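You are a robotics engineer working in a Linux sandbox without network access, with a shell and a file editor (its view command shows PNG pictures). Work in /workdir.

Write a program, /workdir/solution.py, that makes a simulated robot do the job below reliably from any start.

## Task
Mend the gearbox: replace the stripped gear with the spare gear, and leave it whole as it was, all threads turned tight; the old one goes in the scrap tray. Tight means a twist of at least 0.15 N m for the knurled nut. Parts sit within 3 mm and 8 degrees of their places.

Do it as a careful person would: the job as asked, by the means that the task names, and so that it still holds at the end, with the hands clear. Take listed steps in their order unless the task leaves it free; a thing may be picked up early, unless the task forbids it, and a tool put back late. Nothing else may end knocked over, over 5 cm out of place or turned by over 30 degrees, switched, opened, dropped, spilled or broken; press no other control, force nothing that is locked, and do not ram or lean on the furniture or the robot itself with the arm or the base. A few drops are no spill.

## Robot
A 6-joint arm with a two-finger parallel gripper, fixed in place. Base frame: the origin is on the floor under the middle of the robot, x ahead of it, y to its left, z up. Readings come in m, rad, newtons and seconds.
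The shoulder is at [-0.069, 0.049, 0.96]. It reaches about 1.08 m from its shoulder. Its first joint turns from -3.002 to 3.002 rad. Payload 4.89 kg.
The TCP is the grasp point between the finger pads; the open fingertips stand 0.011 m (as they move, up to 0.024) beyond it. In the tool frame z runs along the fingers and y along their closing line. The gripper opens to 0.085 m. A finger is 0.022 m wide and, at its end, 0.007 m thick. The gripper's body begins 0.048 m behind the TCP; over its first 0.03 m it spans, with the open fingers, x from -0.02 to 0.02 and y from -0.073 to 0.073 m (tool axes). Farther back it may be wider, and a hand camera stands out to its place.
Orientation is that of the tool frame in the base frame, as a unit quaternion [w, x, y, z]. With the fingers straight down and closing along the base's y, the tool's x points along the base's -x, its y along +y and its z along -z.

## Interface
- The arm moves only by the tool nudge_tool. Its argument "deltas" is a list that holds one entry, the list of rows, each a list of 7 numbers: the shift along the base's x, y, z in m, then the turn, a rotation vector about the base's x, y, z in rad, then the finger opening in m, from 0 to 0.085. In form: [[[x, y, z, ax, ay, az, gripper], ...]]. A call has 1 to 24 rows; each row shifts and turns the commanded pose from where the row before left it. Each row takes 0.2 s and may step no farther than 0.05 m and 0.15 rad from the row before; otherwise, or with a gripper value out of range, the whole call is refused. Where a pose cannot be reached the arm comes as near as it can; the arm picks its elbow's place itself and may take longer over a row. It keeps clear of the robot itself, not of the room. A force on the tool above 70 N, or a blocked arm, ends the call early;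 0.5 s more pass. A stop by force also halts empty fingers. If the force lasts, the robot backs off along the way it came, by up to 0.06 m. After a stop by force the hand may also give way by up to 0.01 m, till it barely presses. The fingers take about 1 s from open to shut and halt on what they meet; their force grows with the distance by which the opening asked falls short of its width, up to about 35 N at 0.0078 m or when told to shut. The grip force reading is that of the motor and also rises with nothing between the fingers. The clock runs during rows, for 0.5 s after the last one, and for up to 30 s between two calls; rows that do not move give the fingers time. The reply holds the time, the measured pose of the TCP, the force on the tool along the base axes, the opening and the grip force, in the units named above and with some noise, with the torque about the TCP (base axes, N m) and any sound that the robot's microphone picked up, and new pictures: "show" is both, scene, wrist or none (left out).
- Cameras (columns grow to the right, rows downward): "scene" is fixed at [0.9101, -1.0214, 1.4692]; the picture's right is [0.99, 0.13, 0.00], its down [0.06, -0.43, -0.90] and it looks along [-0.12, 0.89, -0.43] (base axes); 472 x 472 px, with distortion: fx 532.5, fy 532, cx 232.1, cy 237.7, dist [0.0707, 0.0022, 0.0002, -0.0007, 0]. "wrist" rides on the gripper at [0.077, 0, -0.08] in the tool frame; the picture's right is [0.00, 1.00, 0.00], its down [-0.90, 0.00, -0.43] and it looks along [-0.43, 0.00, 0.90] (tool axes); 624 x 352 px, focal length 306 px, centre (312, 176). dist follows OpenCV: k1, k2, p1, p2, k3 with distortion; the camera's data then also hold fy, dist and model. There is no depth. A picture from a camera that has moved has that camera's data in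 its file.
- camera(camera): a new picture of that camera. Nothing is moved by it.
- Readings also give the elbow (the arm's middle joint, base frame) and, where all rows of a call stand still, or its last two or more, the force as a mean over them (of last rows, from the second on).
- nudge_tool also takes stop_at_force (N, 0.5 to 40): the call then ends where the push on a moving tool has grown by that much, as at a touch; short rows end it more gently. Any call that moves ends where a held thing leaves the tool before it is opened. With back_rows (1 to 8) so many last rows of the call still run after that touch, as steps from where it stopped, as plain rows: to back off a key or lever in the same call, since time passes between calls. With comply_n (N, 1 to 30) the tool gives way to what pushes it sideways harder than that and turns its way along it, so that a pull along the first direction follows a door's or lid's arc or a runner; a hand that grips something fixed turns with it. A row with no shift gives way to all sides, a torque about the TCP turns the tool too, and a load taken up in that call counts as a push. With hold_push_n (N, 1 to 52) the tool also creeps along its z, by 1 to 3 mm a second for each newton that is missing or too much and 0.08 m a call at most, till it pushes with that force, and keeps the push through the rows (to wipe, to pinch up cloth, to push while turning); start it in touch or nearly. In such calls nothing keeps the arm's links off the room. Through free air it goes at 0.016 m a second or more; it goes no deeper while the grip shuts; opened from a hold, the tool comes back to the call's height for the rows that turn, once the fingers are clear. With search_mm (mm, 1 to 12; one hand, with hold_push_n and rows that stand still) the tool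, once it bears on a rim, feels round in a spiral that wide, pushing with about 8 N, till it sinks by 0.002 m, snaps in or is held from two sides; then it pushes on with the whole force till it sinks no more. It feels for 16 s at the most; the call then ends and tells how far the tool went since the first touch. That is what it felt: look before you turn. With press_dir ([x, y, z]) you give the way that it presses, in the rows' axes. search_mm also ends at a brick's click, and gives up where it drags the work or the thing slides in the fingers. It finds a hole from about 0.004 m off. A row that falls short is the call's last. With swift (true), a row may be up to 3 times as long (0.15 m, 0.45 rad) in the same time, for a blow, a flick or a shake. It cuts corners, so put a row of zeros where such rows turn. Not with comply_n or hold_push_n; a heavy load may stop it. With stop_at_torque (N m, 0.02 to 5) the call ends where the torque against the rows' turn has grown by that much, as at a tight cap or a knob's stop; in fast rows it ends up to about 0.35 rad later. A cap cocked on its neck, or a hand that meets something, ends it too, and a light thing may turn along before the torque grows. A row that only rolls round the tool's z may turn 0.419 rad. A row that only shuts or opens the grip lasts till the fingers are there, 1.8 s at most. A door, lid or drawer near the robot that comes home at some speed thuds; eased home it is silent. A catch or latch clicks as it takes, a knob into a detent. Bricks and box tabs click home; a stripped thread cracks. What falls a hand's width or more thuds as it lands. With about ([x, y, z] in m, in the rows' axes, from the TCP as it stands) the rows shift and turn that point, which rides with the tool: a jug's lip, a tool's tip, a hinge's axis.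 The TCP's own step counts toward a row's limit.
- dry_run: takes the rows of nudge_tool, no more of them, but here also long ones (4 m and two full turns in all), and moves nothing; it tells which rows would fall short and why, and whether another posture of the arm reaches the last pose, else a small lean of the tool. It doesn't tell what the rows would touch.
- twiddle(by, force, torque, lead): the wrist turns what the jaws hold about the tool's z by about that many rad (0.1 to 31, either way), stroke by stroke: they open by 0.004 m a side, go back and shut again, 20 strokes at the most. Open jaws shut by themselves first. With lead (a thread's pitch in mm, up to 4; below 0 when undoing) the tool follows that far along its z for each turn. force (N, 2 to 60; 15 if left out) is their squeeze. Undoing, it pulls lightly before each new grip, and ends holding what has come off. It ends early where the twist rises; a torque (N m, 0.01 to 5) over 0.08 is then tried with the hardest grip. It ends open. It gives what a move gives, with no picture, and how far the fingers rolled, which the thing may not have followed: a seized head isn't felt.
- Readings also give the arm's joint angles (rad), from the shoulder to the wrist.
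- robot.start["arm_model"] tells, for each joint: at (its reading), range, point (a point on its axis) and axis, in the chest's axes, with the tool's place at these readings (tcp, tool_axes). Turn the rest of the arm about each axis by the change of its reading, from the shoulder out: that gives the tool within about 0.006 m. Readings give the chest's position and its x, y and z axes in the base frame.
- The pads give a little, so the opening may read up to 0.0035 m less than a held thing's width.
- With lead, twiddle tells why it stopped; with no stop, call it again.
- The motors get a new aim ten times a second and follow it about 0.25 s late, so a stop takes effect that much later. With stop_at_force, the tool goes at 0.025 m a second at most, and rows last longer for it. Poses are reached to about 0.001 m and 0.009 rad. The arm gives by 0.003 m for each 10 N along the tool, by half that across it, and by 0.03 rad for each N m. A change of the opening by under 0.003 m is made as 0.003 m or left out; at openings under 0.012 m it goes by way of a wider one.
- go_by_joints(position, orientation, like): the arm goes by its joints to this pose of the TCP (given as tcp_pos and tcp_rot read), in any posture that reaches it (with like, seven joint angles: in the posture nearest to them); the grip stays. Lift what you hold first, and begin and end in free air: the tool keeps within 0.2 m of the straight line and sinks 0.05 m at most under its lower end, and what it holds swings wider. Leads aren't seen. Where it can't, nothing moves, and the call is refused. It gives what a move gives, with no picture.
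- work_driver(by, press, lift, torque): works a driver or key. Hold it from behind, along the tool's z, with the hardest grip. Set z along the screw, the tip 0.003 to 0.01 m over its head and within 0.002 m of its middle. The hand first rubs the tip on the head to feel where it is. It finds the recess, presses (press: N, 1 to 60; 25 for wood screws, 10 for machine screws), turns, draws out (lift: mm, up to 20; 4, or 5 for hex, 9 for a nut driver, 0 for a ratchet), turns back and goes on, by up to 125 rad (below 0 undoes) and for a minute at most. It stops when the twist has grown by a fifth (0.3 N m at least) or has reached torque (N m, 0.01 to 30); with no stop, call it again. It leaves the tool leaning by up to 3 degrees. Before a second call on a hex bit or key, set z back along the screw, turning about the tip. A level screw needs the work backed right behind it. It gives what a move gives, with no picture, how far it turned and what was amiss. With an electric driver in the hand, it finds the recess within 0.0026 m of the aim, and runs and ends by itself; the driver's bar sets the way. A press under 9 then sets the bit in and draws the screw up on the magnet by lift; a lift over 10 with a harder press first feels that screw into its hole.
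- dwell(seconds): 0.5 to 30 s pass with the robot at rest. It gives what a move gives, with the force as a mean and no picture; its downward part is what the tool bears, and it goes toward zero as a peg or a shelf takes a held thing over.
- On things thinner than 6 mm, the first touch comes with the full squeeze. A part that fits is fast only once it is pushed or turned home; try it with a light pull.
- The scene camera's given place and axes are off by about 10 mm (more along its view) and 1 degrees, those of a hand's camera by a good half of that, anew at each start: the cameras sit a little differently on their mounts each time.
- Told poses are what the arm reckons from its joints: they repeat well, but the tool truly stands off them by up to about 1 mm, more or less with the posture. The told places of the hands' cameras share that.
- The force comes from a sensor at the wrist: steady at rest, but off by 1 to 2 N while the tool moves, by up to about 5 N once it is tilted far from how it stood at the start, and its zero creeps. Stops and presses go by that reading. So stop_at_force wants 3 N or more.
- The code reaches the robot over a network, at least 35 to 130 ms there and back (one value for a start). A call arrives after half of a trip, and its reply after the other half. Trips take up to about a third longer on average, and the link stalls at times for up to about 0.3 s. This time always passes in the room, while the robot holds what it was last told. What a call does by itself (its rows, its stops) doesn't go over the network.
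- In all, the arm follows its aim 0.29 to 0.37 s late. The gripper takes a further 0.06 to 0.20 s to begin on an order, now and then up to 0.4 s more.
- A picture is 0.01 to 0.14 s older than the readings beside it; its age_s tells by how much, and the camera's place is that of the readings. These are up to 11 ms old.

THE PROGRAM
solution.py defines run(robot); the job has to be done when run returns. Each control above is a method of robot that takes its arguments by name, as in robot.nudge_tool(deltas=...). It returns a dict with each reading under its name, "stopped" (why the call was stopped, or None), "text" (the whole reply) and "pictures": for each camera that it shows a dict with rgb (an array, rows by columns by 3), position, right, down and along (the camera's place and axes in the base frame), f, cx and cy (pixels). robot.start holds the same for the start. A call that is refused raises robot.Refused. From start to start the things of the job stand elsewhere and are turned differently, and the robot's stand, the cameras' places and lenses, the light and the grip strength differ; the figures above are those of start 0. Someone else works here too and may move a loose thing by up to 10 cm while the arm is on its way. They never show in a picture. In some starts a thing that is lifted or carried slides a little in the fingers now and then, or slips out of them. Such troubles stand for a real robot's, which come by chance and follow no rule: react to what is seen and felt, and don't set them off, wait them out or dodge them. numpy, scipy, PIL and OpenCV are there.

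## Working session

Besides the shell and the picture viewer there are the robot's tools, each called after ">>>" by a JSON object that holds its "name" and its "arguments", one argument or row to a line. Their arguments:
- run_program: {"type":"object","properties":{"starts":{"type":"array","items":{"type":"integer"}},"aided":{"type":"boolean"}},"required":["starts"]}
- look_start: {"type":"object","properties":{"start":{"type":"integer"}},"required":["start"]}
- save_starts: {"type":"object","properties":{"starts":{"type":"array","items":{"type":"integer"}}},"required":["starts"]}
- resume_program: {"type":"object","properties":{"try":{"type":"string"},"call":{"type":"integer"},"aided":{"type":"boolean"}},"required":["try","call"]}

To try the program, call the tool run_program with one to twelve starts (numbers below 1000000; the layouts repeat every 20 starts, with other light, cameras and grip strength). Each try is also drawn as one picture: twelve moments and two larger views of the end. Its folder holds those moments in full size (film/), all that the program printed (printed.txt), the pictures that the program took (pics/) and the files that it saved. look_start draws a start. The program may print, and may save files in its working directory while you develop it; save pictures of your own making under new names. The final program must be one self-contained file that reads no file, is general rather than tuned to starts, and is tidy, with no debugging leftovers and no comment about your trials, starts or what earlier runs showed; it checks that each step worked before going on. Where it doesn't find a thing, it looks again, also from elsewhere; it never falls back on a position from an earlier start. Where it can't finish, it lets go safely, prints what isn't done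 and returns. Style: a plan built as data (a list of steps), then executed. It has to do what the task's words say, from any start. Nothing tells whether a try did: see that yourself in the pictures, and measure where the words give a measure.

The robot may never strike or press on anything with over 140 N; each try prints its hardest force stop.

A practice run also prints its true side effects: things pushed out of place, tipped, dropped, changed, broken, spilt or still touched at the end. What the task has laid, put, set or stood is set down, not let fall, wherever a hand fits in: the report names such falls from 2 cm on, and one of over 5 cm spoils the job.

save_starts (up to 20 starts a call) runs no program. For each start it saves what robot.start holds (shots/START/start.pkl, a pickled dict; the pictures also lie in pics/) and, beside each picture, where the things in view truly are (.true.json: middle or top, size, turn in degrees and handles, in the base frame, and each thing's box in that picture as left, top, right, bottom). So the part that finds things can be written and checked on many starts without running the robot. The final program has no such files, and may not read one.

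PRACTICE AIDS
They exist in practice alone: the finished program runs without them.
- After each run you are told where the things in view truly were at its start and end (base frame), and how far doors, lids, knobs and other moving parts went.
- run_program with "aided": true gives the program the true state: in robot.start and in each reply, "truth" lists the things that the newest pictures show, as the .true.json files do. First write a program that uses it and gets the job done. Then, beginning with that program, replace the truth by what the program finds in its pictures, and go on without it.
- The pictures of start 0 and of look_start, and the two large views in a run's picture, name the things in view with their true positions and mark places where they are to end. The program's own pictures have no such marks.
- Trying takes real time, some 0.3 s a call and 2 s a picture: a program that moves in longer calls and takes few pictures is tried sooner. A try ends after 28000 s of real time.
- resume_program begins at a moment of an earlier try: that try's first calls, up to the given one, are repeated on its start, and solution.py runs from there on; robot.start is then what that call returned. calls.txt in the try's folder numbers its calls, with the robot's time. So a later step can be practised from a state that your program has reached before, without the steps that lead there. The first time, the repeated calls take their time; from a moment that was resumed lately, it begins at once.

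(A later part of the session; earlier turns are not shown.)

```bash
cd /workdir; sed -n 1,330p src/f_job.py
```

```text
# ------------------------------------------------------------------------------ job

CLEAR = 0.1  # what is carried at this height over the bench passes over the gearbox
SLACK = 0.014  # how much wider than a part the fingers open
TIGHT = 0.15  # N m
# How the hand may lean when it puts something down; the camera keeps it from leaning far one way.
LEANS = np.array([turn(0, pitch, roll) for roll in (0, 0.5, -0.5) for pitch in np.arange(-0.5, 1.0, 0.01)])


def righting(kind, grip):
    """The hand's attitude that brings what it holds upright, or else to a tilt from which it will not fall back."""
    tilts = np.arccos(np.clip(LEANS[:, 2] @ grip[:, 2], -1, 1))
    aim = kind.halfway if tilts.min() > 1.6 else 0.0
    return LEANS[np.argmax(np.cos(tilts - aim) - 0.5 * np.abs(LEANS[:, 2, 1]))]


@dataclass(eq=False)
class Thing:
    name: str
    kind: Kind
    seat: np.ndarray = None  # its place in the gearbox
    pin_top: float = 0.0  # the top of the pins that it slides over
    fitted: bool = False
    stands: float = 0.0  # how high over the bench it may stand, if not on it
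    pose: Pose = None  # where it was last seen lying
    astray: bool = False  # whether it has fallen from there, so that it may lie any way up

    @property
    def opening(self):
        """How wide the fingers open for it; if it has fallen, they take it across its widest part."""
        return (2 * self.kind.shape.solids[0].half[1] if self.astray else self.kind.width) + SLACK

    @property
    def watched(self):
        """Whether it matters just how it sits in the fingers."""
        return not self.astray and self.kind is not STRIPPED_GEAR

    def lose(self, near):
        self.fitted, self.astray, self.pose = False, True, near


class Job:
    """What is known of the bench, and the steps that are done on it."""

    def __init__(self, robot):
        self.arm = Arm(robot)
        self.things = {thing.name: thing for thing in (
            Thing('first nut', NUT, np.array([STUD, 0, NUT_SEAT]), STUD_TOP, fitted=True),
            Thing('second nut', NUT, np.array([-STUD, 0, NUT_SEAT]), STUD_TOP, fitted=True),
            Thing('bridge', BRIDGE, BRIDGE_SEAT * UP, STUD_TOP, fitted=True),
            Thing('stripped gear', STRIPPED_GEAR, GEAR_SEAT * UP, AXLE_TOP, fitted=True),
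            Thing('spare gear', SPARE_GEAR, GEAR_SEAT * UP, AXLE_TOP, stands=BLOCK_TOP),
            Thing('scrap tray', TRAY))}
        self.gearbox, self.bench, self.bench_map = None, BENCH, None
        self.bumps = []  # poses of the hand at which its fingers failed to get hold of a part
        self.held, self.grip = None, None  # the part in the fingers and its pose in the hand's frame
        self.gripped = None  # where its bores showed when it was gripped
        self.mount, self.gain, self.reach = np.zeros(6), None, None
        scene = robot.start['pictures']['scene']
        eye, along = np.array(scene['position']), np.array(scene['along'])
        self.ahead = bearing(eye + along * min((BENCH - eye[2]) / min(along[2], -0.01), 1.5))

    # What is known

    def assembly(self):
        """The gearbox as it looks with the parts that are on it now."""
        kind = CASING
        for part in self.things.values():
            if part.fitted:
                kind = replace(kind, shape=kind.shape.joined(part.kind.shape, part.seat))
                if part.kind is BRIDGE:
                    kind = replace(kind, tint=BRIDGE.tint, marks=BRIDGE.marks + part.seat)
        return kind

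    def known(self, but=None):
        """The pose and shape of each thing that is known to stand on the bench."""
        loose = [(thing.pose, thing.kind.bulk or thing.kind.shape) for thing in self.things.values()
                 if thing.pose and not thing.astray and thing not in (but, self.held)]
        return [(self.gearbox, self.assembly().shape), *loose]

    def any_astray(self):
        return any(thing.astray for thing in self.things.values())

    def misses(self, pose):
        """How often the fingers have failed to get hold of something there."""
        return sum(apart(bump.p, pose.p) < 0.03 for bump in self.bumps)

    def along(self, quarters=0):
        """The yaw of a hand that faces along the gearbox, or a quarter turn from that, and away from the robot."""
        ahead = bearing(self.gearbox.p)
        return ahead + wrap(self.gearbox.yaw + quarters * PI / 2 - ahead, PI)

    # Looking

    def look(self):
        """Takes a picture, and notes from it how the held part sits and where the bench is free."""
        picture, arm = self.arm.picture(), self.arm
        if self.gain is None:
            rgb = np.asarray(picture['rgb'], float).reshape(-1, 3)
            orange = (rgb[:, 0] > 1.25 * rgb[:, 1]) & (rgb[:, 1] > 1.3 * rgb[:, 2])
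            self.gain = WOOD / np.median(rgb[orange], 0) if orange.mean() > 0.15 else None
        view = View(picture, self.mount, 1.0 if self.gain is None else self.gain)
        view.screen(arm.hand, fingers(arm.width))
        if self.held:
            if self.held.watched:
                self.check_grip(view)
            view.screen(arm.hand @ self.grip, self.held.kind.shape)
        if self.bench_map and not self.any_astray():
            self.bench_map.note(view, self.known())
        return view

    def check_grip(self, view):
        kind, hand = self.held.kind, self.arm.hand
        pose = locate(view, replace(kind, tint=whatever, sure=0.06), [hand @ self.grip], 0.006)
        if not pose:
            raise Setback(f'the {self.held.name} does not sit right in the fingers')
        self.grip, pixels = hand.inverse() @ pose, view.project(pose(kind.shape.mouths))
        if self.gripped is None:
            self.gripped = pixels
        if np.abs(pixels - self.gripped).max() > 3:
            raise Setback(f'the {self.held.name} has slid in the fingers')

    def look_from(self, hand):
        self.travel(hand)
        return self.look()

    def outlooks(self, last):
        """Poses from which to search: over where a thing was last, then over the whole bench."""
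        if last:
            towards = self.gearbox.p - last.p
            middle = last.p + towards * min(0.08 / max(np.linalg.norm(towards), 0.01), 1)
            yield level(at_height(middle - 0.12 * heading(bearing(middle)), self.bench + 0.24), bearing(middle))
        for swing, out in ((0, 0.76), (0.35, 0.72), (-0.35, 0.68), (0, 0.6), (0.8, 0.68), (-0.8, 0.68)):
            way = self.ahead + swing
            yield Pose(at_height(out * heading(way), self.bench + 0.36), turn(way, -0.1))

    def search(self, name, kind, last, heights, shun=()):
        """Looks for a thing from one outlook after another, with the hand empty."""
        if self.held:
            self.put_aside()
        self.arm.opening = WIDE
        for outlook in self.outlooks(last):
            view = self.look_from(outlook)
            height = view.camera.p[2] - self.bench
            middle = view.camera([0, 0, height / -view.camera.R[2, 2]])
            guesses = [level(middle + z * UP, last.yaw if last else 0.0) for z in heights]
            pose = locate(view, kind, guesses, height, PI, 0.004, shun)
            if pose and apart(pose.p, self.arm.axis) < FARTHEST:
                return pose
        raise Setback(f'the {name} is nowhere to be seen')

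    def sight_gearbox(self, hand_of):
        """Measures the gearbox from the pose that hand_of gives; if it has been moved, finds it first."""
        held = self.held
        for _ in range(3):
            view = self.look_from(hand_of())
            pose = locate(view, self.assembly(), [self.gearbox], 0.012)
            if pose and apart(pose.p, self.gearbox.p) < 0.008:
                self.gearbox = pose
                return view
            pose = pose or self.search('gearbox', self.assembly(), self.gearbox, [0])
            self.gearbox = level(at_height(pose.p, self.bench), pose.yaw)
            if held is not self.held:
                break
        raise Setback('the gearbox is not where it was')

    def sight_thing(self, thing, hand_of):
        """Finds a loose thing from beside the pose that hand_of gives."""
        held, last, heights = self.held, thing.pose, {0, thing.stands}
        shun = [other.pose.p if other.pose else self.gearbox(other.seat) for other in self.things.values()
                if other is not thing and other.kind is thing.kind]
        for _ in range(3):
            hand = hand_of()
            view = self.look_from(hand.moved(0.05 * np.sign(hand.inverse()(self.gearbox.p)[1]) * hand.R[:, 1]))
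            rests = [Pose(at_height(thing.pose.p, self.bench + z), thing.pose.R) for z in heights]
            pose = locate(view, thing.kind, rests, 0.02, 0.1, 0.003, shun)
            if pose:
                thing.pose = pose
                return view
            shun.append(thing.pose.p)
            thing.pose, thing.astray = last, thing.seat is not None
            thing.pose, thing.astray = self.search(thing.name, thing.kind, last, heights, shun), False
            if held is not self.held:
                break
        raise Setback(f'the {thing.name} is not where it was')

    def look_round(self, place):
        """Pictures of a place on the bench from three sides; the hand shuns tall things by keeping to the gearbox."""
        views, clearance = [], self.bench_map.room(self.known())
        self.arm.opening = 0.07
        for swing in (0, -1.2, 1.2):
            away = bearing(place - self.gearbox.p + 0.2 * heading(self.ahead))
            hand = level(place, away + swing) @ level([-0.03, 0, 0.2])
            line = np.linspace(hand.p, at_height(self.gearbox.p, hand.p[2]), 25)
            free = clearance(line[:, None] + self.body(WIDE) @ hand.R.T) > 0.01
            views.append(self.look_from(Pose(line[free.argmax() if free.any() else -1], hand.R)))
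            self.bench_map.discount(views[-1], self.known())
        return views

    def hunt(self, part):
        """Finds a part that has fallen, by looking at one place after another."""
        start = at_height(part.pose.p, self.bench)
        places, visited = [start, *start + around(0.11, 0), *start + around(0.2, 0) @ turn(PI / 6)], []
        score, pose = 0.0, None
        while places and len(visited) < 20:
            visited.append(places[0])
            views = self.look_round(places[0])
            for rival, found in discover(views, part.kind, places[0], self.bench_map, self.known()):
                rival -= 0.5 * apart(found.p, start)
                if rival > part.kind.plain:
                    score, pose = ranked([(score, pose), (rival * 0.75 ** self.misses(found), found)])[0]
            leads = [at_height(pose.p, self.bench)] if pose else []
            leads += places if score < 1.25 * part.kind.plain else []
            places = [lead for lead in leads if all(apart(lead, other) > 0.05 for other in visited)
                      and self.arm.stretch(level(lead)) < self.reach + 0.05]
        if not pose:
            raise Lost(f'the {part.name} is nowhere to be seen')
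        if part.kind.period and pose.R[:, 0] @ part.pose.R[:, 0] < 0:
            pose = pose @ level(0 * UP, part.kind.period)
        part.pose = pose
        stands = pose.tilt < 0.3 and min(abs(self.bench + z - pose.p[2]) for z in (0, part.stands)) < 0.004
        if stands and not self.misses(pose) and self.arm.stretch(level(pose.p)) < self.reach + 0.1:
            part.astray, part.pose = False, level(pose.p, pose.yaw)
        elif part.kind is NUT and np.linalg.norm(pose.p - self.gearbox(at_height(part.seat, THREAD_TOP))) < 0.006:
            part.astray, part.pose, part.fitted = False, None, True

    def calibrate(self):
        """Learns how the camera sits on the hand by looking at the gearbox from several sides."""
        kind, across = self.assembly(), self.along(1)
        start, views, pixels = self.gearbox, [], []

        def misses(x):
            for view in views:
                view.set_mount(x[4:])
            places = start.changed([*x[:3], 0, 0, x[3]])(kind.shape.mouths)
            return np.concatenate([(view.project(places) - seen).ravel() for view, seen in zip(views, pixels)] +
                                  [0.3 * x[4:] / MOUNT_LOOSE, [0.3 * (start.p[2] + x[2] - BENCH) / 0.002]])

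        for shift, height, quarters, lean in ((0, 0.2, 0, 0), (0, 0.13, 0, 0), (0, 0.13, 1, 0), (0.05, 0.13, 0, 0.3),
                                              (0, 0.13, -1, 0), (-0.05, 0.13, 0, 0)):
            view = self.look_from(Pose(self.gearbox([shift, 0, height]), turn(across + quarters * PI / 2, -lean)))
            pose = locate(view, kind, [self.gearbox.moved(z * UP) for z in (0, 0.006, -0.006)], 0.03, 0.04, 0.005)
            if not pose:
                raise Setback('the gearbox does not show clearly')
            views.append(view)
            pixels.append(view.project(pose(kind.shape.mouths)))
            x = least_squares(misses, np.zeros(10), x_scale=0.01).x
            self.gearbox, self.mount = start.changed([*x[:3], 0, 0, x[3]]), x[4:]
        self.gearbox, share = fit(views, kind.shape, self.gearbox, play(kind, 0.002), self.mount)
        if share < 0.6:
            raise Setback('the pictures of the gearbox do not agree')
        self.bench = self.gearbox.p[2]
        return views

    # Choosing poses for the hand

    def body(self, opening):
        """Points on the hand, on what it holds and on the camera's line of sight to that, in the hand's frame."""
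        held = [self.grip(self.held.kind.shape.corners)] if self.held else []
        return np.concatenate([fingers(opening).corners, PALM.corners, SIGHT, *held])

    def awkwardness(self, hand, body, clearance):
        """A cost for a pose of the hand that is near things, far out or twisted; hand.p may hold many places."""
        points, too_low = body @ hand.R.T, False
        if hand.tilt > 0.6:
            forearm = self.arm.forearm(hand.R, self.ahead)
            points, too_low = np.vstack([points, forearm]), forearm[:, 2].min() < 0.04
        gap = clearance(hand.p[..., None, :] + points)
        twist = np.abs(wrap(hand.yaw - np.arctan2(hand.p[..., 1], hand.p[..., 0])))
        return (15 * np.maximum(0.018 - gap, 0) + 100 * np.maximum(0.004 - gap, 0) + 0.03 * twist +
                100 * np.maximum(self.arm.stretch(hand) - self.reach, 0) + 10 * (twist > 2.6) + 10 * too_low)

    def hand_on(self, kind, place, yaw, lean=0.0):
        """The hand's pose for holding a part that stands at the place."""
        corner = Pose(place + kind.tips * UP - (FINGER - 0.016 * lean) * heading(yaw), turn(yaw, -lean))
        return corner.changed([FINGER, 0, TIP, 0, 0, 0])

    def hand_for(self, place, yaw):
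        """The hand's pose that puts the held part level at the place; yaw is the hand's."""
        return level(place, yaw + self.grip.yaw) @ self.grip.inverse()

    def upright_grips(self, part):
        """Poses of the hand for picking up a part that stands upright, each with a cost."""
        pose, kind = part.pose, part.kind
        for yaw in pose.yaw + np.array([0, PI]) if kind.period else bearing(pose.p) + np.arange(-9, 10) * PI / 12:
            for lean in np.arange(0, 0.5, 0.04):
                yield self.hand_on(kind, pose.p, yaw, lean), lean

    def righting_grips(self, part):
        """Poses of the hand for picking up a fallen part, each with a cost.

        Those cost least that take it in the middle, and from which it can be turned upright.
        """
        pose, kind, core = part.pose, part.kind, part.kind.shape.solids[0]
        axis, floor = pose.R[:, 0 if kind.period else 2], pose(kind.shape.corners)[:, 2].min() + 0.0015
        yaws = [bearing(axis), bearing(-axis)] + ([] if kind.period else [*self.along() + np.arange(24) * PI / 12])
        for yaw, lean in product(yaws, np.arange(-0.96, 0.65, 0.12)):
            attitude, way = turn(yaw, -lean), axis if kind.period else heading(yaw)
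            grip = attitude.T @ pose.R
            left = 0 if kind is STRIPPED_GEAR else Pose(pose.p, righting(kind, grip) @ grip).tilt
            cost = 0.3 * abs(lean) + 0.5 * left + 2 * abs(axis @ attitude[:, 1])
            for off, aside in product(np.linspace(-1, 1, 7), (0, 0.004, -0.004)):
                middle = pose(core.middle) + off * max(core.half[0] - 0.014, 0.005) * way
                depth = min((middle[2] - floor - FINGER * abs(math.sin(lean))) / math.cos(lean), 0.005)
                yield Pose(middle, attitude) @ level([0, aside, TIP - depth]), cost + 0.12 * abs(off) + 20 * abs(aside)

    def best_grip(self, part):
        """The hand's pose for picking up a part, within reach and clear of other things."""
        def cost(hand, own):
            bumps = [bump for bump in self.bumps if abs(wrap(hand.yaw - bump.yaw, PI)) < 0.3]
            return own + self.awkwardness(hand, body, clearance) + sum(
                40 * max(0.012 - apart(hand(-TIP * UP), bump(-TIP * UP)), 0) for bump in bumps)

        itself = [(part.pose.moved(-UP), shape) for shape in (part.kind.shape, BLOCK)]
        body, clearance = self.body(part.opening), self.bench_map.room(self.known(part) + itself)
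        grips = self.righting_grips(part) if part.astray else self.upright_grips(part)
        for hand, _ in sorted(grips, key=lambda grip: cost(*grip))[:12]:
            if self.arm.reaches(hand.moved(0.035 * UP)):
                return hand
        part.astray = True
        raise Setback(f'the {part.name} is out of reach')

    def free_spot(self):
        """The nearest good pose of the hand for putting down what it holds, as upright as that can be."""
        arm, clearance = self.arm, self.bench_map.room(self.known())
        attitude = righting(self.held.kind, self.grip.R)
        body, places = self.body(arm.width + SLACK), self.bench_map.places[::3, ::3].reshape(-1, 3)
        places = places[(clearance(places[:, None]) > 0.01) & (arm.stretch(level(places)) < self.reach + 0.1)]
        may_roll = 6 * self.held.astray * np.maximum(0.045 - clearance(places[:, None]), 0)
        places = places - (body @ attitude[2]).min() * UP
```

```bash
cd /workdir; sed -n 330,700p src/f_job.py; cat src/g_plan.py
```

```text
        places = places - (body @ attitude[2]).min() * UP
        choices = []
        for yaw in self.along() + np.arange(-12, 12) * PI / 12:
            hands = Pose(places, turn(yaw) @ attitude)
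            way = np.linalg.norm(places - arm.hand.p, axis=1) + 0.03 * abs(wrap(yaw - arm.hand.yaw))
            far_out = 5 * np.maximum(arm.stretch(hands) + 0.02 + 0.02 * hands.tilt - self.reach, 0)
            cost = self.awkwardness(hands, body[::3], clearance) + way + far_out + may_roll
            choices.append((cost.min(), Pose(places[cost.argmin()], hands.R)))
        return min(choices, key=lambda choice: choice[0])[1]

    # Moving parts

    def travel(self, hand):
        body = self.body(self.arm.width)
        hang = max(TIP, -(body @ hand.R[2]).min(), -(body @ self.arm.hand.R[2]).min())
        self.arm.travel(hand, self.bench + CLEAR + hang + 0.04 * self.any_astray())

    def height(self):
        """How high over the bench the held part's underside is."""
        return self.arm.hand(self.grip.p)[2] - self.bench

    def reach_round(self, part, pose, hand):
        """Brings the open fingers down beside a part that lies at the pose, as far as they go."""
        arm = self.arm
        arm.opening = part.opening
        if arm.feel(hand.moved(0.03 * UP)) or arm.feel(hand):
            if arm.hand.p[2] - TIP > pose(part.kind.shape.corners)[:, 2].max() - 0.004:
                self.bumps.append(arm.hand)
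                part.astray = not part.fitted
                raise Setback('the fingers met something on the way down')
            hand = Pose(at_height(hand.p, max(hand.p[2], arm.hand.p[2] + 0.001)), hand.R)
        arm.settle(hand, 0.0005)

    def lift(self, part, pose, rise):
        """Grips a part that lies at the pose and draws it straight up."""
        arm = self.arm
        arm.shut(None if part.astray else part.kind.width)
        grip = arm.hand.inverse() @ pose
        self.held, self.grip, self.gripped = part, Pose(grip.p * [1, 0, 1], grip.R), None
        try:
            if part.watched:
                self.look()
            if arm.feel(arm.hand.moved(rise * UP), 0.003, 8):
                raise Setback(f'the {part.name} sticks')
        except Setback:
            if arm.holding:
                self.let_go()
            raise
        part.fitted = False

    def let_go(self):
        """Opens the fingers and draws them up and away from the part."""
        self.arm.open(self.arm.width + SLACK)
        self.held = None
        self.travel(self.arm.hand)

    def take_out(self, part):
        """Takes a part off the gearbox."""
        def hand_of():
            return self.hand_on(part.kind, self.gearbox(part.seat), self.along(part.kind is NUT))

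        self.sight_gearbox(hand_of)
        pose = self.gearbox @ level(part.seat)
        self.reach_round(part, pose, hand_of())
        if part.kind is NUT:
            self.unscrew(part)
            pose = level(self.arm.hand.p - (TIP + NUT.tips) * UP)
        self.lift(part, pose, self.bench + part.pin_top + 0.004 - pose.p[2])

    def pick_up(self, part):
        """Picks up a part that lies loose."""
        def hand_of():
            self.arm.opening = 0.06
            return self.best_grip(part)

        first = self.sight_thing(part, hand_of)
        grip = part.pose.inverse() @ hand_of()
        over = (part.pose @ grip).moved(0.035 * UP)
        self.travel(over)
        if self.arm.feel(over):
            raise Setback('the hand met something on the way down')
        second = self.look()
        pose = locate(second, part.kind, [part.pose], 0.012, 0.05, 0.003)
        pose, share = triangulate([first, second], part.kind, [part.pose, pose]) if pose else (None, 0)
        if share < 0.5:
            raise Setback(f'the {part.name} is no longer where it was')
        part.pose = pose = pose.moved(max(self.bench - pose.p[2], 0) * UP)
        self.reach_round(part, pose, pose @ grip)
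        self.lift(part, pose, 0.026 if part.stands > 0.003 else 0.005)

    def pick_up_fallen(self, part):
        hand = self.best_grip(part)
        self.travel(hand)
        self.reach_round(part, part.pose, hand)
        self.bumps.append(hand)
        self.lift(part, part.pose, 0.026)
        self.bumps.clear()

    def take(self, part):
        """Takes a part from wherever it is. One that has fallen is turned upright first, unless it is scrap."""
        for _ in range(6):
            if part.astray:
                self.hunt(part)
            method = self.pick_up_fallen if part.astray else self.take_out if part.fitted else self.pick_up
            method(part)
            if not part.astray or part.kind is STRIPPED_GEAR:
                return
            self.put_aside()
        raise Setback(f'the {part.name} does not stand up')

    def set_down(self, hand):
        """Lowers the held part until it stands, as it should with the hand at that pose; tells whether it did."""
        arm, part = self.arm, self.held
        doubt = 0.007 if part.watched else 0.015
        self.travel(hand)
        touched = arm.feel(hand.moved((doubt + 0.005) * UP)) or arm.feel(hand.moved(-doubt * UP), 0.0012)
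        if not touched or arm.hand.p[2] > hand.p[2] + doubt:
            return False
        pose = hand @ self.grip
        part.pose, part.stands = level(pose.p, pose.yaw), 0.0
        self.let_go()
        return True

    def put_aside(self):
        for _ in range(4):
            hand = self.free_spot()
            if self.set_down(hand):
                return
            self.bench_map.blocks.append((level(at_height(hand.p, self.bench)), BLOCK))
        raise Setback('there is no free place on the bench')

    def slide_on(self, rest):
        """Lowers the held part over its pins until it rests at that height."""
        def hand_at(height, shift=0.0):
            return self.hand_for(self.gearbox(at_height(part.seat, height)) + shift,
                                 self.gearbox.yaw - self.grip.yaw if part.kind.period else yaw)

        arm, part = self.arm, self.held
        yaw = self.along(part.kind is NUT)
        aside = self.sight_gearbox(lambda: hand_at(CLEAR).changed([0, 0.04, 0, 0, 0, 0]))
        above = self.look_from(hand_at(CLEAR))
        if not locate(above, self.assembly(), [self.gearbox], 0.003):
            raise Setback('the gearbox is no longer where it was')
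        self.gearbox, _ = fit([aside, above], self.assembly().shape, self.gearbox, play(CASING))
        arm.feel(hand_at(part.pin_top + 0.008))
        for shift in [0.0, *around(0.0014, 0)]:
            arm.settle(hand_at(part.pin_top + 0.0025, shift))
            if self.work_down(rest):
                return
            arm.feel(arm.hand.moved((part.pin_top + 0.0025 - self.height()) * UP), 0.003, 8)
        raise Setback(f'the {part.name} does not go on')

    def work_down(self, rest):
        """Lets the held part sink on its pins, rocking a gear until its teeth mesh; tells whether it got down."""
        arm, part = self.arm, self.held
        for count, twist in enumerate((0.07, -0.14, 0.21, -0.25) * 3 if part.kind is SPARE_GEAR else (0, 0)):
            arm.feel(arm.hand.moved((rest - 0.003 - self.height()) * UP), 0.0012)
            if self.height() < rest + 0.0018:
                return True
            if self.height() > part.pin_top - 0.0015:
                break
            arm.feel(arm.hand.moved(0.001 * UP))
            if count % 4 == 2 and self.height() < part.pin_top - 0.006:
                self.grip_anew()
            arm.roll_by(twist)
        return False

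    def grip_anew(self):
        """Eases the grip on a gear that binds on its axle, so that it comes square, and follows it down."""
        arm, part = self.arm, self.held
        hand = self.hand_on(part.kind, self.gearbox(part.seat), arm.hand.yaw)
        arm.open(part.kind.width + 0.008)
        arm.settle(Pose(at_height(hand.p, arm.hand.p[2] + 0.002), hand.R), 0.0005)
        if arm.feel(hand, 0.0012):
            arm.feel(arm.hand.moved(0.002 * UP))
        self.grip = level(-(TIP + part.kind.tips) * UP)
        arm.shut(part.kind.width)

    # Screwing

    def stroke(self, place, way, **guard):
        """Turns a nut that stands at the place as far as the wrist rolls; way is 1 to tighten and -1 to undo."""
        arm = self.arm
        arm.roll_by(-way * ROLL - arm.roll)
        arm.settle(self.hand_on(NUT, place, arm.hand.yaw), 0.0007)
        arm.shut(NUT.width)
        stopped = arm.roll_by(way * ROLL - arm.roll, PITCH, **guard)
        arm.open(NUT.width + 0.01)
        return stopped

    def unscrew(self, nut):
        """Undoes the nut that the fingers stand round, and ends holding it."""
        for height in np.arange(NUT_SEAT, THREAD_TOP - PITCH / 2, PITCH * ROLL / PI):
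            self.stroke(self.gearbox(at_height(nut.seat, height)), -1)
        self.arm.roll_by(ROLL - 0.5 - self.arm.roll)
        for _ in range(3):
            if 'come off' in self.arm.twiddle(by=-31, force=20, torque=0.6, lead=-1000 * PITCH):
                return
        raise Setback(f'the {nut.name} does not come off')

    def run_down(self, nut):
        """Turns a nut that stands on its stud until it meets the bridge."""
        for count in range(11):
            height = max(THREAD_TOP - count * PITCH * ROLL / PI, NUT_SEAT)
            if self.stroke(self.gearbox(at_height(nut.seat, height)), 1, stop_at_torque=0.12) and count > 3:
                return
        raise Setback(f'the {nut.name} does not take the thread')

    def tighten(self):
        """Twists the nut between the fingers in small steps, until the readings leave no doubt that it is tight."""
        arm = self.arm
        for _ in range(3):
            arm.roll_by(-1.0 - arm.roll)
            slack, surplus = arm.twist, 0.0
            arm.shut(NUT.width)
            for _ in range(20):
                arm.roll_by(0.06)
                surplus += max(arm.twist - slack - TIGHT, 0)
                if surplus >= TIGHT:
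                    return
            arm.open(NUT.width + 0.01)
            arm.twiddle(by=6, force=30, torque=0.3, lead=1000 * PITCH)
        raise Setback('the nut does not get tight')

    # The steps of the plan

    def survey(self):
        self.gearbox, self.mount, self.bench_map = None, np.zeros(6), None
        self.gearbox = self.search('gearbox', self.assembly(), None, [0])
        self.ahead = bearing(self.gearbox.p)
        views = self.calibrate()
        for thing in self.things.values():
            if not thing.fitted:
                thing.pose = self.search(thing.name, thing.kind, None, {0, thing.stands})
        self.bench_map = BenchMap(self.gearbox.p)
        self.bench_map.blocks.append((level(at_height(self.things['spare gear'].pose.p, self.bench)), BLOCK))
        for view in views:
            self.bench_map.note(view, self.known())
        self.look()
        self.look_from(level(at_height(self.gearbox.p - 0.15 * heading(self.ahead), self.bench + 0.28), self.ahead))
        far_out = level(at_height(heading(self.ahead), self.bench + 0.08), self.ahead)
        self.reach = self.arm.stretch(self.arm.drawn_in(far_out))

    def remove(self, part):
        self.take(part)
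        self.put_aside()
        if not locate(self.look(), part.kind, [part.pose], 0.01):
            raise Setback(f'the {part.name} does not lie where it was put')

    def scrap(self, part):
        def hand_of():
            hang = -self.body(self.arm.width)[:, 2].min()
            return level(at_height(tray.pose.p, self.bench + TRAY_FLOOR + hang), bearing(tray.pose.p))

        tray = self.things['scrap tray']
        self.take(part)
        self.sight_thing(tray, lambda: hand_of().changed([-0.02, 0, 0.12, 0, 0, 0]))
        if not self.set_down(hand_of()):
            raise Setback('the gear met something over the tray')
        part.stands = TRAY_FLOOR
        if not locate(self.look(), part.kind, [part.pose], 0.02):
            part.lose(part.pose)
            self.hunt(part)
        if apart(part.pose.p, tray.pose.p) > 0.045:
            raise Setback(f'the {part.name} does not lie in the tray')
        part.astray = False

    def fit_part(self, part):
        self.take(part)
        self.slide_on(part.seat[2])
        part.fitted, part.pose = True, None
        self.let_go()
        if not self.seated(part):
            part.lose(self.gearbox)
            raise Setback(f'the {part.name} does not sit in its place')

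    def screw_on(self, nut):
        self.take(nut)
        self.slide_on(THREAD_TOP)
        nut.fitted, nut.pose, self.held = True, None, None
        self.arm.open(NUT.width + 0.01)
        self.run_down(nut)
        self.tighten()
        self.let_go()
        if not self.seated(nut):
            raise Setback(f'the {nut.name} does not sit on the bridge')

    def seated(self, part):
        """Whether the part shows in its place on the gearbox."""
        view = self.sight_gearbox(lambda: level(self.gearbox(part.seat), self.along(part.kind is NUT)))
        seat = level(self.gearbox(part.seat), self.gearbox.yaw)
        pose = locate(view, part.kind, [seat], 0.005)
        return pose is not None and apart(pose.p, seat.p) < 0.002

    def withdraw(self):
        self.recover()
        self.arm.opening = WIDE
        self.look_from(next(self.outlooks(None)))

    def recover(self, part=None):
        """Gets the hand empty and clear. If its fingers have shut on nothing, the part has fallen."""
        arm = self.arm
        if self.held and arm.holding:
            self.put_aside()
            return
        if self.held:
            self.held.lose(arm.hand @ self.grip)
        elif part and arm.width < EMPTY:
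            part.lose(Pose(arm.hand.p, (part.pose or self.gearbox).R))
        self.let_go()
# ----------------------------------------------------------------------------- plan

PLAN = [
    ('find the gearbox, the spare gear and the scrap tray', Job.survey),
    ('unscrew the first nut', Job.remove, 'first nut'),
    ('unscrew the second nut', Job.remove, 'second nut'),
    ('lift off the bridge', Job.remove, 'bridge'),
    ('put the stripped gear in the scrap tray', Job.scrap, 'stripped gear'),
    ('put the spare gear on the axle', Job.fit_part, 'spare gear'),
    ('put the bridge back', Job.fit_part, 'bridge'),
    ('screw the first nut tight', Job.screw_on, 'first nut'),
    ('screw the second nut tight', Job.screw_on, 'second nut'),
    ('take the hand away', Job.withdraw),
]
TRIES = 8


def carry_out(job, words, action, *names):
    """Does one step, starting it afresh after a setback; tells whether it got done."""
    parts = [job.things[name] for name in names]
    for attempt in range(TRIES):
        try:
            if attempt:
                job.recover(*parts)
            action(job, *parts)
            return True
        except (Setback, job.arm.robot.Refused) as trouble:
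            print(f'Trying to {words}: {trouble}.')
            if isinstance(trouble, Lost):
                break
    return False


def run(robot):
    job, left = Job(robot), list(PLAN)
    while left and carry_out(job, *left[0]):
        del left[0]
    if left and carry_out(job, *left[-1]):
        del left[-1]
    print(f"Not done: {'; '.join(words for words, *_ in left)}." if left else 'The gearbox is mended.')
```

```bash
cd /workdir; head -60 runs/033_start114/dev.txt | cut -c1-200; cat resume_x.py; cat mkresume.py; cat devhooks.py
```

```text
[351.2]     run [935.3, 388.4, 915.3] q7 0.269 w 0.014 gf 0.1 F [0.4, -0.1, -0.8] Tz 0.0 
[353.8]     travel<travel<look_from<run [639.3, 411.5, 1108.7] q7 -0.147 w 0.0848 gf 0.2 F [-0.4, 0.0, -0.8] Tz 0.01 
[354.7]     picture<look<look_from<run [639.3, 411.5, 1109.1] q7 -0.145 w 0.0848 gf 0.0 F [-0.2, 0.0, -0.3] Tz 0.0 
[354.7] LOOK 0 look_from<run 
[354.7]       TRUE gearbox (0.731, 0.47, 0.789) -44.0 0 
[354.7]       TRUE black gear (0.711, 0.489, 0.798) -44.0 0 
[354.7]       TRUE metal gear (0.75, 0.452, 0.798) -44.0 0 
[354.7]       TRUE spare gear (1.018, 0.439, 0.761) -111.0 0 
[354.7]       TRUE gearbox bridge (0.761, 0.581, 0.754) -29.0 0 
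[354.7]       TRUE knurled nut (0.653, 0.572, 0.757) -63.0 0 
[354.7]       TRUE knurled nut (0.824, 0.393, 0.757) -72.0 0 
[354.7]       TRUE stripped gear (0.675, 0.693, 0.765) 45.0 0 
[354.7]       TRUE scrap (0.678, 0.697, 0.754) -69.0 None 
[356.2]     travel<travel<look_from<run [604.0, 388.4, 1029.3] q7 -0.161 w 0.0848 gf 0.0 F [-0.4, 0.4, 0.0] Tz 0.01 
[357.1]     picture<look<look_from<run [603.9, 388.2, 1029.4] q7 -0.161 w 0.0848 gf 0.1 F [0.0, 0.6, -0.1] Tz 0.0 
[357.1] LOOK 1 look_from<run 
[357.1]       TRUE scrap tray (0.678, 0.697, 0.762) -69.0 0 
[357.1]       TRUE spares block (0.96, 0.376, 0.761) -45.0 0 
[359.0]     travel<travel<look_from<run [729.5, 470.1, 948.5] q7 -0.36 w 0.0848 gf 0.1 F [-0.6, -0.2, -0.6] Tz 0.01 
[359.9]     picture<look<look_from<run [729.6, 469.6, 948.6] q7 -0.36 w 0.0848 gf 0.0 F [-0.7, -0.4, -0.6] Tz 0.01 
[359.9] LOOK 2 look_from<run 
[359.9]       TRUE pin header offcut (0.839, 0.612, 0.751) -65.0 0 
[359.9]       TRUE solder reel (0.841, 0.665, 0.761) -45.0 0 
[359.9]       TRUE lamp circuit board (0.916, 0.605, 0.761) -54.0 0 
[359.9]       TRUE pliers (1.019, 0.477, 0.758) -28.0 1 
[359.9]       TRUE pin header offcut (0.993, 0.595, 0.751) -15.0 0 
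[363.2]     travel<travel<look_from<run [729.9, 469.7, 948.5] q7 -1.925 w 0.0848 gf 0.0 F [-0.5, 0.2, -0.3] Tz 0.0 
[364.1]     picture<look<look_from<run [729.9, 469.7, 948.5] q7 -1.922 w 0.0848 gf 0.0 F [-0.6, 0.0, -0.3] Tz 0.0 
[364.1] LOOK 3 look_from<run 
[364.1]       TRUE yellow wire offcut (0.76, 0.743, 0.751) None None 
[369.6]     travel<travel<look_from<run [730.4, 469.9, 949.7] q7 1.208 w 0.0848 gf 0.0 F [0.2, 0.6, -1.4] Tz 0.01 
[370.5]     picture<look<look_from<run [730.4, 469.9, 949.6] q7 1.206 w 0.0848 gf 0.0 F [0.1, 0.4, -1.0] Tz 0.0 
[370.5] LOOK 4 look_from<run 
[370.5] REACH 0.9141133435532987
[370.5] STEP put the spare gear on the axle
[373.6]     travel<travel<look_from<look_round [868.0, 368.7, 949.3] q7 0.206 w 0.07 gf 0.1 F [0.2, 0.7, 0.1] Tz -0.02 
[374.5]     picture<look<look_from<look_round [868.0, 368.8, 948.8] q7 0.206 w 0.07 gf 0.2 F [-0.4, 0.6, 0.3] Tz -0.01 
[374.5] LOOK 5 look_from<look_round<hunt<take 
[374.5]       TRUE pin header offcut (0.992, 0.62, 0.751) 55.0 0 
[374.5]       TRUE cross screwdriver (1.163, 0.329, 0.765) -56.0 0 
[374.5]       TRUE blue wire offcut (1.139, 0.455, 0.751) None None 
[378.6]     travel<travel<look_from<look_round [862.6, 388.7, 949.4] q7 1.433 w 0.07 gf 0.1 F [-0.2, 0.5, 0.3] Tz -0.01 
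[379.5]     picture<look<look_from<look_round [862.7, 388.4, 948.8] q7 1.431 w 0.07 gf 0.0 F [-0.7, -0.2, -0.2] Tz 0.0 
[379.5] LOOK 6 look_from<look_round<hunt<take 
[379.5]       TRUE brass wool (0.969, 0.7, 0.772) None None 
[379.5]       TRUE steel parts dish (1.11, 0.601, 0.772) -45.0 0 
[385.1]     travel<travel<look_from<look_round [883.1, 341.9, 948.5] q7 -1.031 w 0.07 gf 0.1 F [-0.2, 0.0, -0.1] Tz 0.01 
[386.0]     picture<look<look_from<look_round [883.1, 342.2, 949.0] q7 -1.03 w 0.07 gf 0.0 F [-0.8, 0.2, -0.4] Tz 0.01 
[386.0] LOOK 7 look_from<look_round<hunt<take 
[386.0]   DISCOVER spare gear at [936.4, 388.0, 749.0] 1.56@1 1.55@2 1.55@2 -> [1015.8, 438.9, 761.6] 19.5s
[409.6]     travel<travel<pick_up_fallen<take [997.9, 423.5, 912.8] q7 -0.503 w 0.07 gf 0.0 F [1.2, -0.2, -1.7] Tz 0.08 
[414.7]     feel<reach_round<pick_up_fallen<take [1003.8, 425.6, 807.3] q7 -0.499 w 0.0527 gf 0.1 F [1.0, -0.4, -1.3] Tz 0.06 
[416.6]     feel<reach_round<pick_up_fallen<take [1003.7, 427.0, 777.8] q7 -0.51 w 0.0527 gf 0.1 F [1.6, -0.1, -0.6] Tz 0.08 
[417.5]     settle<reach_round<pick_up_fallen<take [1003.5, 426.0, 777.8] q7 -0.501 w 0.0527 gf 0.1 F [1.8, 0.2, -0.5] Tz 0.09 
[419.2]     open<shut<lift<pick_up_fallen [1003.4, 425.8, 777.6] q7 -0.499 w 0.0 gf 27.8 F [1.2, -0.3, -1.6] Tz 0.09 
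[419.2] SETBACK the fingers did not shut on it
[420.5]     open<let_go<recover [1003.4, 425.8, 777.6] q7 -0.499 w 0.014 gf 0.1 F [1.2, -0.3, -1.3] Tz 0.08 
[422.8]     travel<travel<let_go<recover [997.7, 423.5, 914.8] q7 -0.501 w 0.014 gf 0.0 F [1.3, -0.2, -2.0] Tz 0.07 
[426.3]     travel<travel<look_from<look_round [863.6, 373.8, 950.3] q7 0.138 w 0.0705 gf 0.1 F [-0.4, -0.1, -0.4] Tz -0.01 
[427.2]     picture<look<look_from<look_round [863.6, 373.7, 949.9] q7 0.138 w 0.0705 gf 0.2 F [0.1, -0.1, -0.7] Tz 0.0 

def _resume(robot):
    robot.start['arm_model']={'point':[[0.06, 0.0, 0.0]]}; robot.start['pictures']={'scene':{'position':[0,0,1.5],'along':[0.5,0.5,-0.7]}}
    job=Job(robot); A=np.array; _S['job']=job
    job.mount,job.gain,job.bench,job.gearbox=A([0.0032464125471272066, 0.0001433739468380444, 0.006709422025082136, 0.000209790790457432, -0.0007449731978513286, -0.01430949977391382]),A([1.1217948717948718, 1.118811881188119, 1.2244897959183674]),0.7490407689710745,Pose(A([0.7300483254867, 0.46955973784406885, 0.7490407689710745]),A([[0.7221741855633971, 0.6917112444552601, 0.0], [-0.6917112444552603, 0.7221741855633971, 0.0], [0.0, 0.0, 0.9999999999999999]]))
    job.ahead=bearing(job.gearbox.p)
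    for n,t in job.things.items(): t.fitted=n in []
    for n,(p,R) in {'first nut': ([0.8228806353144806, 0.39277445799874655, 0.7491056321884704], [[0.8389084229879493, 0.5442725951578601, 0.0], [-0.5442725951578601, 0.8389084229879493, -0.0], [-0.0, 0.0, 1.0]]), 'second nut': ([0.6522921470525335, 0.5719477385913261, 0.7490407689710745], [[0.889973567859063, 0.4560121144358005, 0.0], [-0.4560121144358005, 0.889973567859063, -0.0], [-0.0, 0.0, 1.0]]), 'bridge': ([0.7604262128772482, 0.5807690691752843, 0.7493032004880437], [[0.8754621406580504, 0.48328670608079444, 0.0], [-0.48328670608079444, 0.8754621406580504, -0.0], [-0.0, 0.0, 1.0]]), 'stripped gear': ([0.6788665313785989, 0.6967254279108642, 0.7531007082124157], [[0.7001746687688591, -0.7139715913216845, 0.0], [0.7139715913216845, 0.7001746687688591, 0.0], [0.0, 0.0, 1.0]]), 'spare gear': ([0.9364162484196605, 0.38799404999596354, 0.8492651142918543], [[0.9954854766676802, 0.0941368274925436, 0.012121198511621861], [-0.09408053991932712, 0.9955513499484729, -0.005134357239065405], [-0.012550607642937561, 0.003970809163070456, 0.9999133537074008]]), 'scrap tray': ([0.6786516492501182, 0.6965048928925712, 0.7481520907522743], [[0.9353422923807564, -0.35374396967851196, 0.0], [0.35374396967851196, 0.9353422923807563, 0.0], [0.0, 0.0, 1.0]])}.items(): job.things[n].pose=Pose(A(p),A(R))
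    part=job.things['spare gear']; true=A([1.018, 0.439, 0.761]); part.pose=level(at_height(true,job.bench))
    bm=job.bench_map=BenchMap(job.gearbox.p); bm.blocks.append((level(at_height([0.9504776730400163, 0.37513687266471996, 0.768079200767987],job.bench)),BLOCK))
    job.look_from(next(job.outlooks(None)))
    job.look_from(level(at_height(job.gearbox.p - 0.15 * heading(job.ahead), job.bench + 0.28), job.ahead))
    for q in (0,1,-1): job.look_from(Pose(job.gearbox([0,0,0.2]),turn(job.along(1)+q*PI/2)))
    bm.bare|=np.linalg.norm((bm.places-true)[...,:2],axis=2)<0.035
    job.reach=job.arm.stretch(job.arm.drawn_in(level(at_height(heading(job.ahead), job.bench + 0.08), job.ahead))); _w('REACH',job.reach)
    part.lose(level(A([0.9364162484196605, 0.38799404999596354, 0.7490407689710745])))
    print(all(carry_out(job,*s) for s in PLAN[5:5+1]+PLAN[-1:]))
_run0=_resume
# mkresume.py RUN LOOK PART STEP : practice code that takes up a try after a slip
from t18 import *
d,i,part,step=sys.argv[1],int(sys.argv[2]),sys.argv[3],int(sys.argv[4])
L=load(d); l=L[i]; st=pickle.load(open('shots/0/start.pkl','rb'))
mid=[x['hunt']['middle'] for x in L[i:] if 'hunt' in x][0]; o=truth_of(L[i:i+3],part,mid)
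sp=[x['poses']['spare gear'][0] for x in L if 'spare gear' in x['poses']][0]
ls=lambda v:np.asarray(v).tolist()
open('resume_x.py','w').write(f'''
def _resume(robot):
    robot.start['arm_model']={{'point':[{ls(st['arm_model']['point'][0])}]}}; robot.start['pictures']={{'scene':{{'position':[0,0,1.5],'along':[0.5,0.5,-0.7]}}}}
    job=Job(robot); A=np.array; _S['job']=job
    job.mount,job.gain,job.bench,job.gearbox=A({ls(l['mount'])}),A({ls(l['gain'])}),{l['bench']},Pose(A({ls(l['gearbox'][0])}),A({ls(l['gearbox'][1])}))
    job.ahead=bearing(job.gearbox.p)
    for n,t in job.things.items(): t.fitted=n in {l['fitted']}
    for n,(p,R) in { {n:(ls(p),ls(R)) for n,(p,R) in l['poses'].items()} }.items(): job.things[n].pose=Pose(A(p),A(R))
    part=job.things[{part!r}]; true=A({ls(o['centre'])}); part.pose=level(at_height(true,job.bench))
    bm=job.bench_map=BenchMap(job.gearbox.p); bm.blocks.append((level(at_height({ls(sp)},job.bench)),BLOCK))
    job.look_from(next(job.outlooks(None)))
    job.look_from(level(at_height(job.gearbox.p - 0.15 * heading(job.ahead), job.bench + 0.28), job.ahead))
    for q in (0,1,-1): job.look_from(Pose(job.gearbox([0,0,0.2]),turn(job.along(1)+q*PI/2)))
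    bm.bare|=np.linalg.norm((bm.places-true)[...,:2],axis=2)<0.035
    job.reach=job.arm.stretch(job.arm.drawn_in(level(at_height(heading(job.ahead), job.bench + 0.08), job.ahead))); _w('REACH',job.reach)
    part.lose(level(A({ls(mid)})))
    print(all(carry_out(job,*s) for s in PLAN[{step}:{step}+1]+PLAN[-1:]))
_run0=_resume
''')


# ---- development hooks (not part of the final program)
import pickle as _pk, time as _tm, traceback as _tb, sys as _sys
_LOG=[]; _F=open('dev.txt','w'); _S={'t':0,'job':None,'truth':None}
def _w(*a): print(f"[{_S['t']:.1f}]",*a,file=_F,flush=True)
def _r(v,k=1000,n=1): return (np.asarray(v,float)*k).round(n).tolist()
def _callers():
    f=_sys._getframe(2); out=[]
    while f and f.f_code.co_name!='carry_out':
        if not f.f_code.co_name.startswith(('_','<')) and f.f_code.co_name not in('send','read'): out.append(f.f_code.co_name)
        f=f.f_back
    return '<'.join(out[:4])
_read0=Arm.read
def _read(self,reply):
    _S['t']=reply['time_s']; _S['reply']=reply
    if reply.get('truth'): _S['truth']=reply['truth']
    _w('   ',_callers(),_r(reply['tcp_pos']),'q7',reply['joint angles'][6],'w',reply['width'],'gf',reply['grip_force'],'F',reply['force'],'Tz',reply['ft_torque'][2],str(reply.get('stopped') or '')[:70])
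    return _read0(self,reply)
Arm.read=_read
_look0=Job.look
def _look(self):
    _S['job']=self
    before=self.grip if self.held else None
    try: return _look0(self)
    finally: _note(self,before)
def _note(self,before):
    r=_S['reply']
    if 'wrist' not in (r.get('pictures') or {}): return
    _LOG.append(dict(tag=_callers(),t=_S['t'],pic=r['pictures']['wrist'],truth=r.get('truth'),pos=r['tcp_pos'],rot=r['tcp_rot'],width=r['width'],mount=self.mount.copy(),gain=self.gain,bench=self.bench,
        gearbox=self.gearbox and (self.gearbox.p,self.gearbox.R),held=self.held and self.held.name,grip=before and (before.p,before.R),fitted=[t.name for t in self.things.values() if t.fitted],
        poses={t.name:(t.pose.p,t.pose.R) for t in self.things.values() if t.pose}))
    _w('LOOK',len(_LOG)-1,_callers(),'' if before is None else f'grip {_r(before.p)} -> {_r(self.grip.p)} yaw {self.grip.yaw:.3f} tilt {self.grip.tilt:.3f}')
    for o in r.get('truth') or []:
        key=(o['name'],tuple(o.get('centre',o.get('top'))),o.get('yaw'),o.get('tilt'))
        if key not in _S.setdefault('seen',set()):
            _S['seen'].add(key); _w('      TRUE',*key, ('in hand '+str(_r(self.arm.hand.inverse()(key[1])))) if apart(key[1],self.arm.hand.p)<0.03 and abs(key[1][2]-self.arm.hand.p[2])<0.05 else '')
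Job.look=_look
_rate0=rate
def rate(view,kind,pose,share):
    m=_rate0(view,kind,pose,share); _S.setdefault('rates',[]).append(f'{m:.2f}({share:.2f})'); return m
_locate0=locate
def locate(view,kind,guesses,reach,*a,**k):
    _S['rates']=[]; t=_tm.process_time(); p=_locate0(view,kind,guesses,reach,*a,**k)
    _w('  locate',kind.tint.__name__,len(kind.shape.solids),f'reach {reach:.3f}',*_S['rates'],'->',p and (_r(p.p),round(math.degrees(p.yaw),2),'off',_r(p.p-guesses[0].p),'tilt',round(p.tilt,2)),f'{_tm.process_time()-t:.1f}s'); return p
_tri0=triangulate
def triangulate(*a):
    p,s=_tri0(*a); _w('  triangulate',_r(p.p),round(s,2)); return p,s
_cal0=Job.calibrate
def _cal(self):
    try: return _cal0(self)
    finally: _w('MOUNT',_r(self.mount),'gearbox',_r(self.gearbox.p),math.degrees(self.gearbox.yaw))
Job.calibrate=_cal
_carry0=carry_out
def carry_out(job,words,*a):
    _w('STEP',words); ok=_carry0(job,words,*a); _S.setdefault('times',[]).append(round(_S['t'])); return ok
_init0=Setback.__init__
def _sinit(self,*a): _w('SETBACK',*a); Exception.__init__(self,*a)
Setback.__init__=_sinit
_run0=run
def run(robot):
    try: _run0(robot)
    except Exception: print(_tb.format_exc()[-900:]); _w(_tb.format_exc())
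    finally: _pk.dump(_LOG,open('log.pkl','wb')); print('times',_S.get('times'))
_disc0=discover
def discover(views,kind,middle,bm,th):
    t=_tm.process_time(); r=ranked(_disc0(views,kind,middle,bm,th)); p=r and r[0][1]
    _LOG[-1]['hunt']=dict(middle=middle,part=[t.name for t in _S['job'].things.values() if t.astray][0],found=p and (p.p,p.R))
    _w('  DISCOVER',_LOG[-1]['hunt']['part'],'at',_r(middle),' '.join(f'{s:.2f}@{math.degrees(q.tilt):.0f}' for s,q in r),'->',p and _r(p(kind.shape.corners.max(0)*UP/2)),f'{_tm.process_time()-t:.1f}s'); return r
_fit0=fit
def fit(views,*a,**k):
    p,s=_fit0(views,*a,**k)
    if _sys._getframe(1).f_code.co_name=='slide_on': _w('  jointfit',_r(p.p),round(s,2))
    return p,s
```

```bash
cd /workdir; cat t34.py; cat t18.py; cat t32.py; cat sub.py; cat sabotage.py
```

```text
from t24 import *
class FakeArm(Arm):
    def __init__(s): s.axis=np.array([0.06,0,0.96]); s.width=0.07
    def reaches(s,p): return True
def job_of(d,l,part):
    j=Job.__new__(Job); j.arm=FakeArm(); j.gearbox=Pose(*l['gearbox']); j.bench=l['bench']; j.bench_map=map_of(d); j.bumps=[]; j.held=None; j.reach=1.0; j.ahead=bearing(j.gearbox.p)
    j.things={n:Thing(n,k,None if s is None else np.array(s),fitted=n in l['fitted'],pose=Pose(*l['poses'][n]) if n in l['poses'] and n not in l['fitted'] else None) for n,(k,s) in KINDS.items()}
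    j.things[part].astray=True; return j
def sdf(shape,pts):
    out=[]
    for s in shape.solids:
        q=np.abs(pts-s.middle)-s.half
        if s.round: q=np.column_stack([np.linalg.norm((pts-s.middle)[:,:2],axis=1)-s.half[0],q[:,2]])
        out.append(np.linalg.norm(np.maximum(q,0),axis=1)+np.minimum(q.max(1),0))
    return np.min(out,0)
if __name__=='__main__':
  ims=[]
  for a in sys.argv[1:]:
    d,k=a.split(':'); i,ls,h=hunts(d)[int(k)]; j=job_of(d,ls[-1],h['part']); part=j.things[h['part']]; part.pose=Pose(*h['found'])
    for _ in range(3):
        t=time.time(); hand=j.best_grip(part); g=hand.inverse()@part.pose
        gaps=[sdf(j.assembly().shape,j.gearbox.inverse()(hand.moved(z*UP)(j.body(part.opening)[:-15]))).min() for z in np.arange(0,0.08,0.002)]
        print(a,'core in hand',g(part.kind.shape.solids[0].middle)*1000,'lean',round(hand.tilt,2),'yaw',round(math.degrees(wrap(hand.yaw-j.gearbox.yaw))),'gap',round(1000*gaps[0],1),round(1000*min(gaps),1),round(time.time()-t,1))
        j.bumps.append(hand.moved(0.03*UP))
exec(open('dev.py').read())
def hunts(d):
    L=load(d); out=[]
    for i,l in enumerate(L):
        if 'hunt' in l: out.append((i,L[i-2:i+1],l['hunt']))
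    return out
def truth_of(ls,part,mid):
    name={'first nut':'knurled nut','second nut':'knurled nut','bridge':'gearbox bridge'}.get(part,part)
    c=[o for l in ls for o in (l['truth'] or []) if o['name']==name]
    return min(c,key=lambda o:np.linalg.norm(np.array(o['centre'])-mid)) if c else None
def crop(im,c,r=50,s=1):
    x,y=np.rint(c*s).astype(int); im=np.pad(im,((r*s,r*s),(r*s,r*s),(0,0))); x=np.clip(x,0,im.shape[1]-2*r*s); y=np.clip(y,0,im.shape[0]-2*r*s); return im[y:y+2*r*s,x:x+2*r*s].copy()
if __name__=='__main__':
    ims=[]
    for d,k in (('018_start81',1),('018_start84',2),('018_start87',3),('018_start90',0)):
        i,ls,h=hunts(d)[k]; o=truth_of(ls,h['part'],h['middle']); print(d,i,h['part'],o)
        for l in ls:
            v=screened(l,h['part']); im=draw(v,[],3); ims.append(crop(im,v.project(np.array(o['centre'])),50,3))
        m=cv2.resize(v.tinted(KINDS[h['part']][0].tint).astype(np.uint8)*255,None,fx=3,fy=3,interpolation=0)[:,:,None].repeat(3,2); ims.append(crop(m,v.project(np.array(o['centre'])),50,3))
    sheet(ims,4)
from t24 import *
import t18
ds=sys.argv[1:]
for d in ds:
    only=None
    if ':' in d: d,only=d.split(':'); only=[int(x) for x in only.split(',')]
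    bm=map_of(d)
    for k,(i,ls,h) in enumerate(hunts(d)):
        if only and k not in only: continue
        o=truth_of(ls,h['part'],h['middle']); kind=KINDS[h['part']][0]
        views=[view_of(l) for l in ls]; [bm.discount(v,known_of(ls[-1],h['part'])) for v in views]; t=time.time()
        res=ranked(t18.discover(views,kind,h["middle"],bm,known_of(ls[-1],h["part"])))
        dist=o and round(1000*apart(o['centre'],h['middle']))
        if not res: print(d,k,h['part'],dist,'none',flush=True); continue
        s,p=res[0]; c=p(kind.shape.corners.max(0)*UP/2); err=o and 1000*np.linalg.norm(c-o['centre'])
        print(d[1:],k,h['part'],'dist',dist,'tilt',o and o['tilt'],'TRUE' if o and err<8 else 'false',f'{s:.2f}@{math.degrees(p.tilt):.0f} err {err or 0:.0f}',(c*1000).round(),round(time.time()-t),flush=True)
def sub(f,a,b,n=1):
    f=[x for x in __import__('glob').glob(f'/workdir/src/{f}_*.py')][0]
    s=open(f).read(); assert s.count(a)>=1,(f,a); assert n==0 or s.count(a)==1,('many',a); open(f,'w').write(s.replace(a,b))
def between(f,a,b,new):
    f=[x for x in __import__('glob').glob(f'/workdir/src/{f}_*.py')][0]
    s=open(f).read(); i=s.index(a); j=s.index(b,i+1) if b else len(s); open(f,'w').write(s[:i]+new+s[j:])

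# ---- practice only: let parts fall while they are carried
_rng=np.random.default_rng(); _send0=Arm.send; _S['drops']={}
def _send(self,rows,**guard):
    job=_S['job']; part=job and job.held
    far=len(rows)>3 and np.linalg.norm(np.sum(rows,0)[:2])>0.03
    if self.holding and part and not guard and far and not part.astray and _S['drops'].get(part.name,0)<DROPS[part.name] and _rng.random()<0.6:
        _S['drops'][part.name]=_S['drops'].get(part.name,0)+1
        k=int(_rng.integers(max(len(rows)//3,2),len(rows))); _send0(self,rows[:k])
        ax=_rng.normal(size=2); ax=ax/np.linalg.norm(ax)*_rng.uniform(0,0.45); up=self.hand
        self.holding=False; _send0(self,np.tile([0,0,0.004,ax[0]/4,ax[1]/4,0],(4,1)))
        _w('DROP',part.name); self.opening=0.05; _send0(self,np.tile([*_rng.normal(size=2)*0.003,0,0,0,0],(3,1))); self.opening=0.0
        _send0(self,np.tile([0,0,0,-ax[0]/4,-ax[1]/4,0],(4,1))); _send0(self,np.zeros((4,6)))
        raise Setback('practice drop')
    return _send0(self,rows,**guard)
Arm.send=_send
DROPS={'first nut':1,'second nut':1,'bridge':1,'stripped gear':1,'spare gear':1}
```

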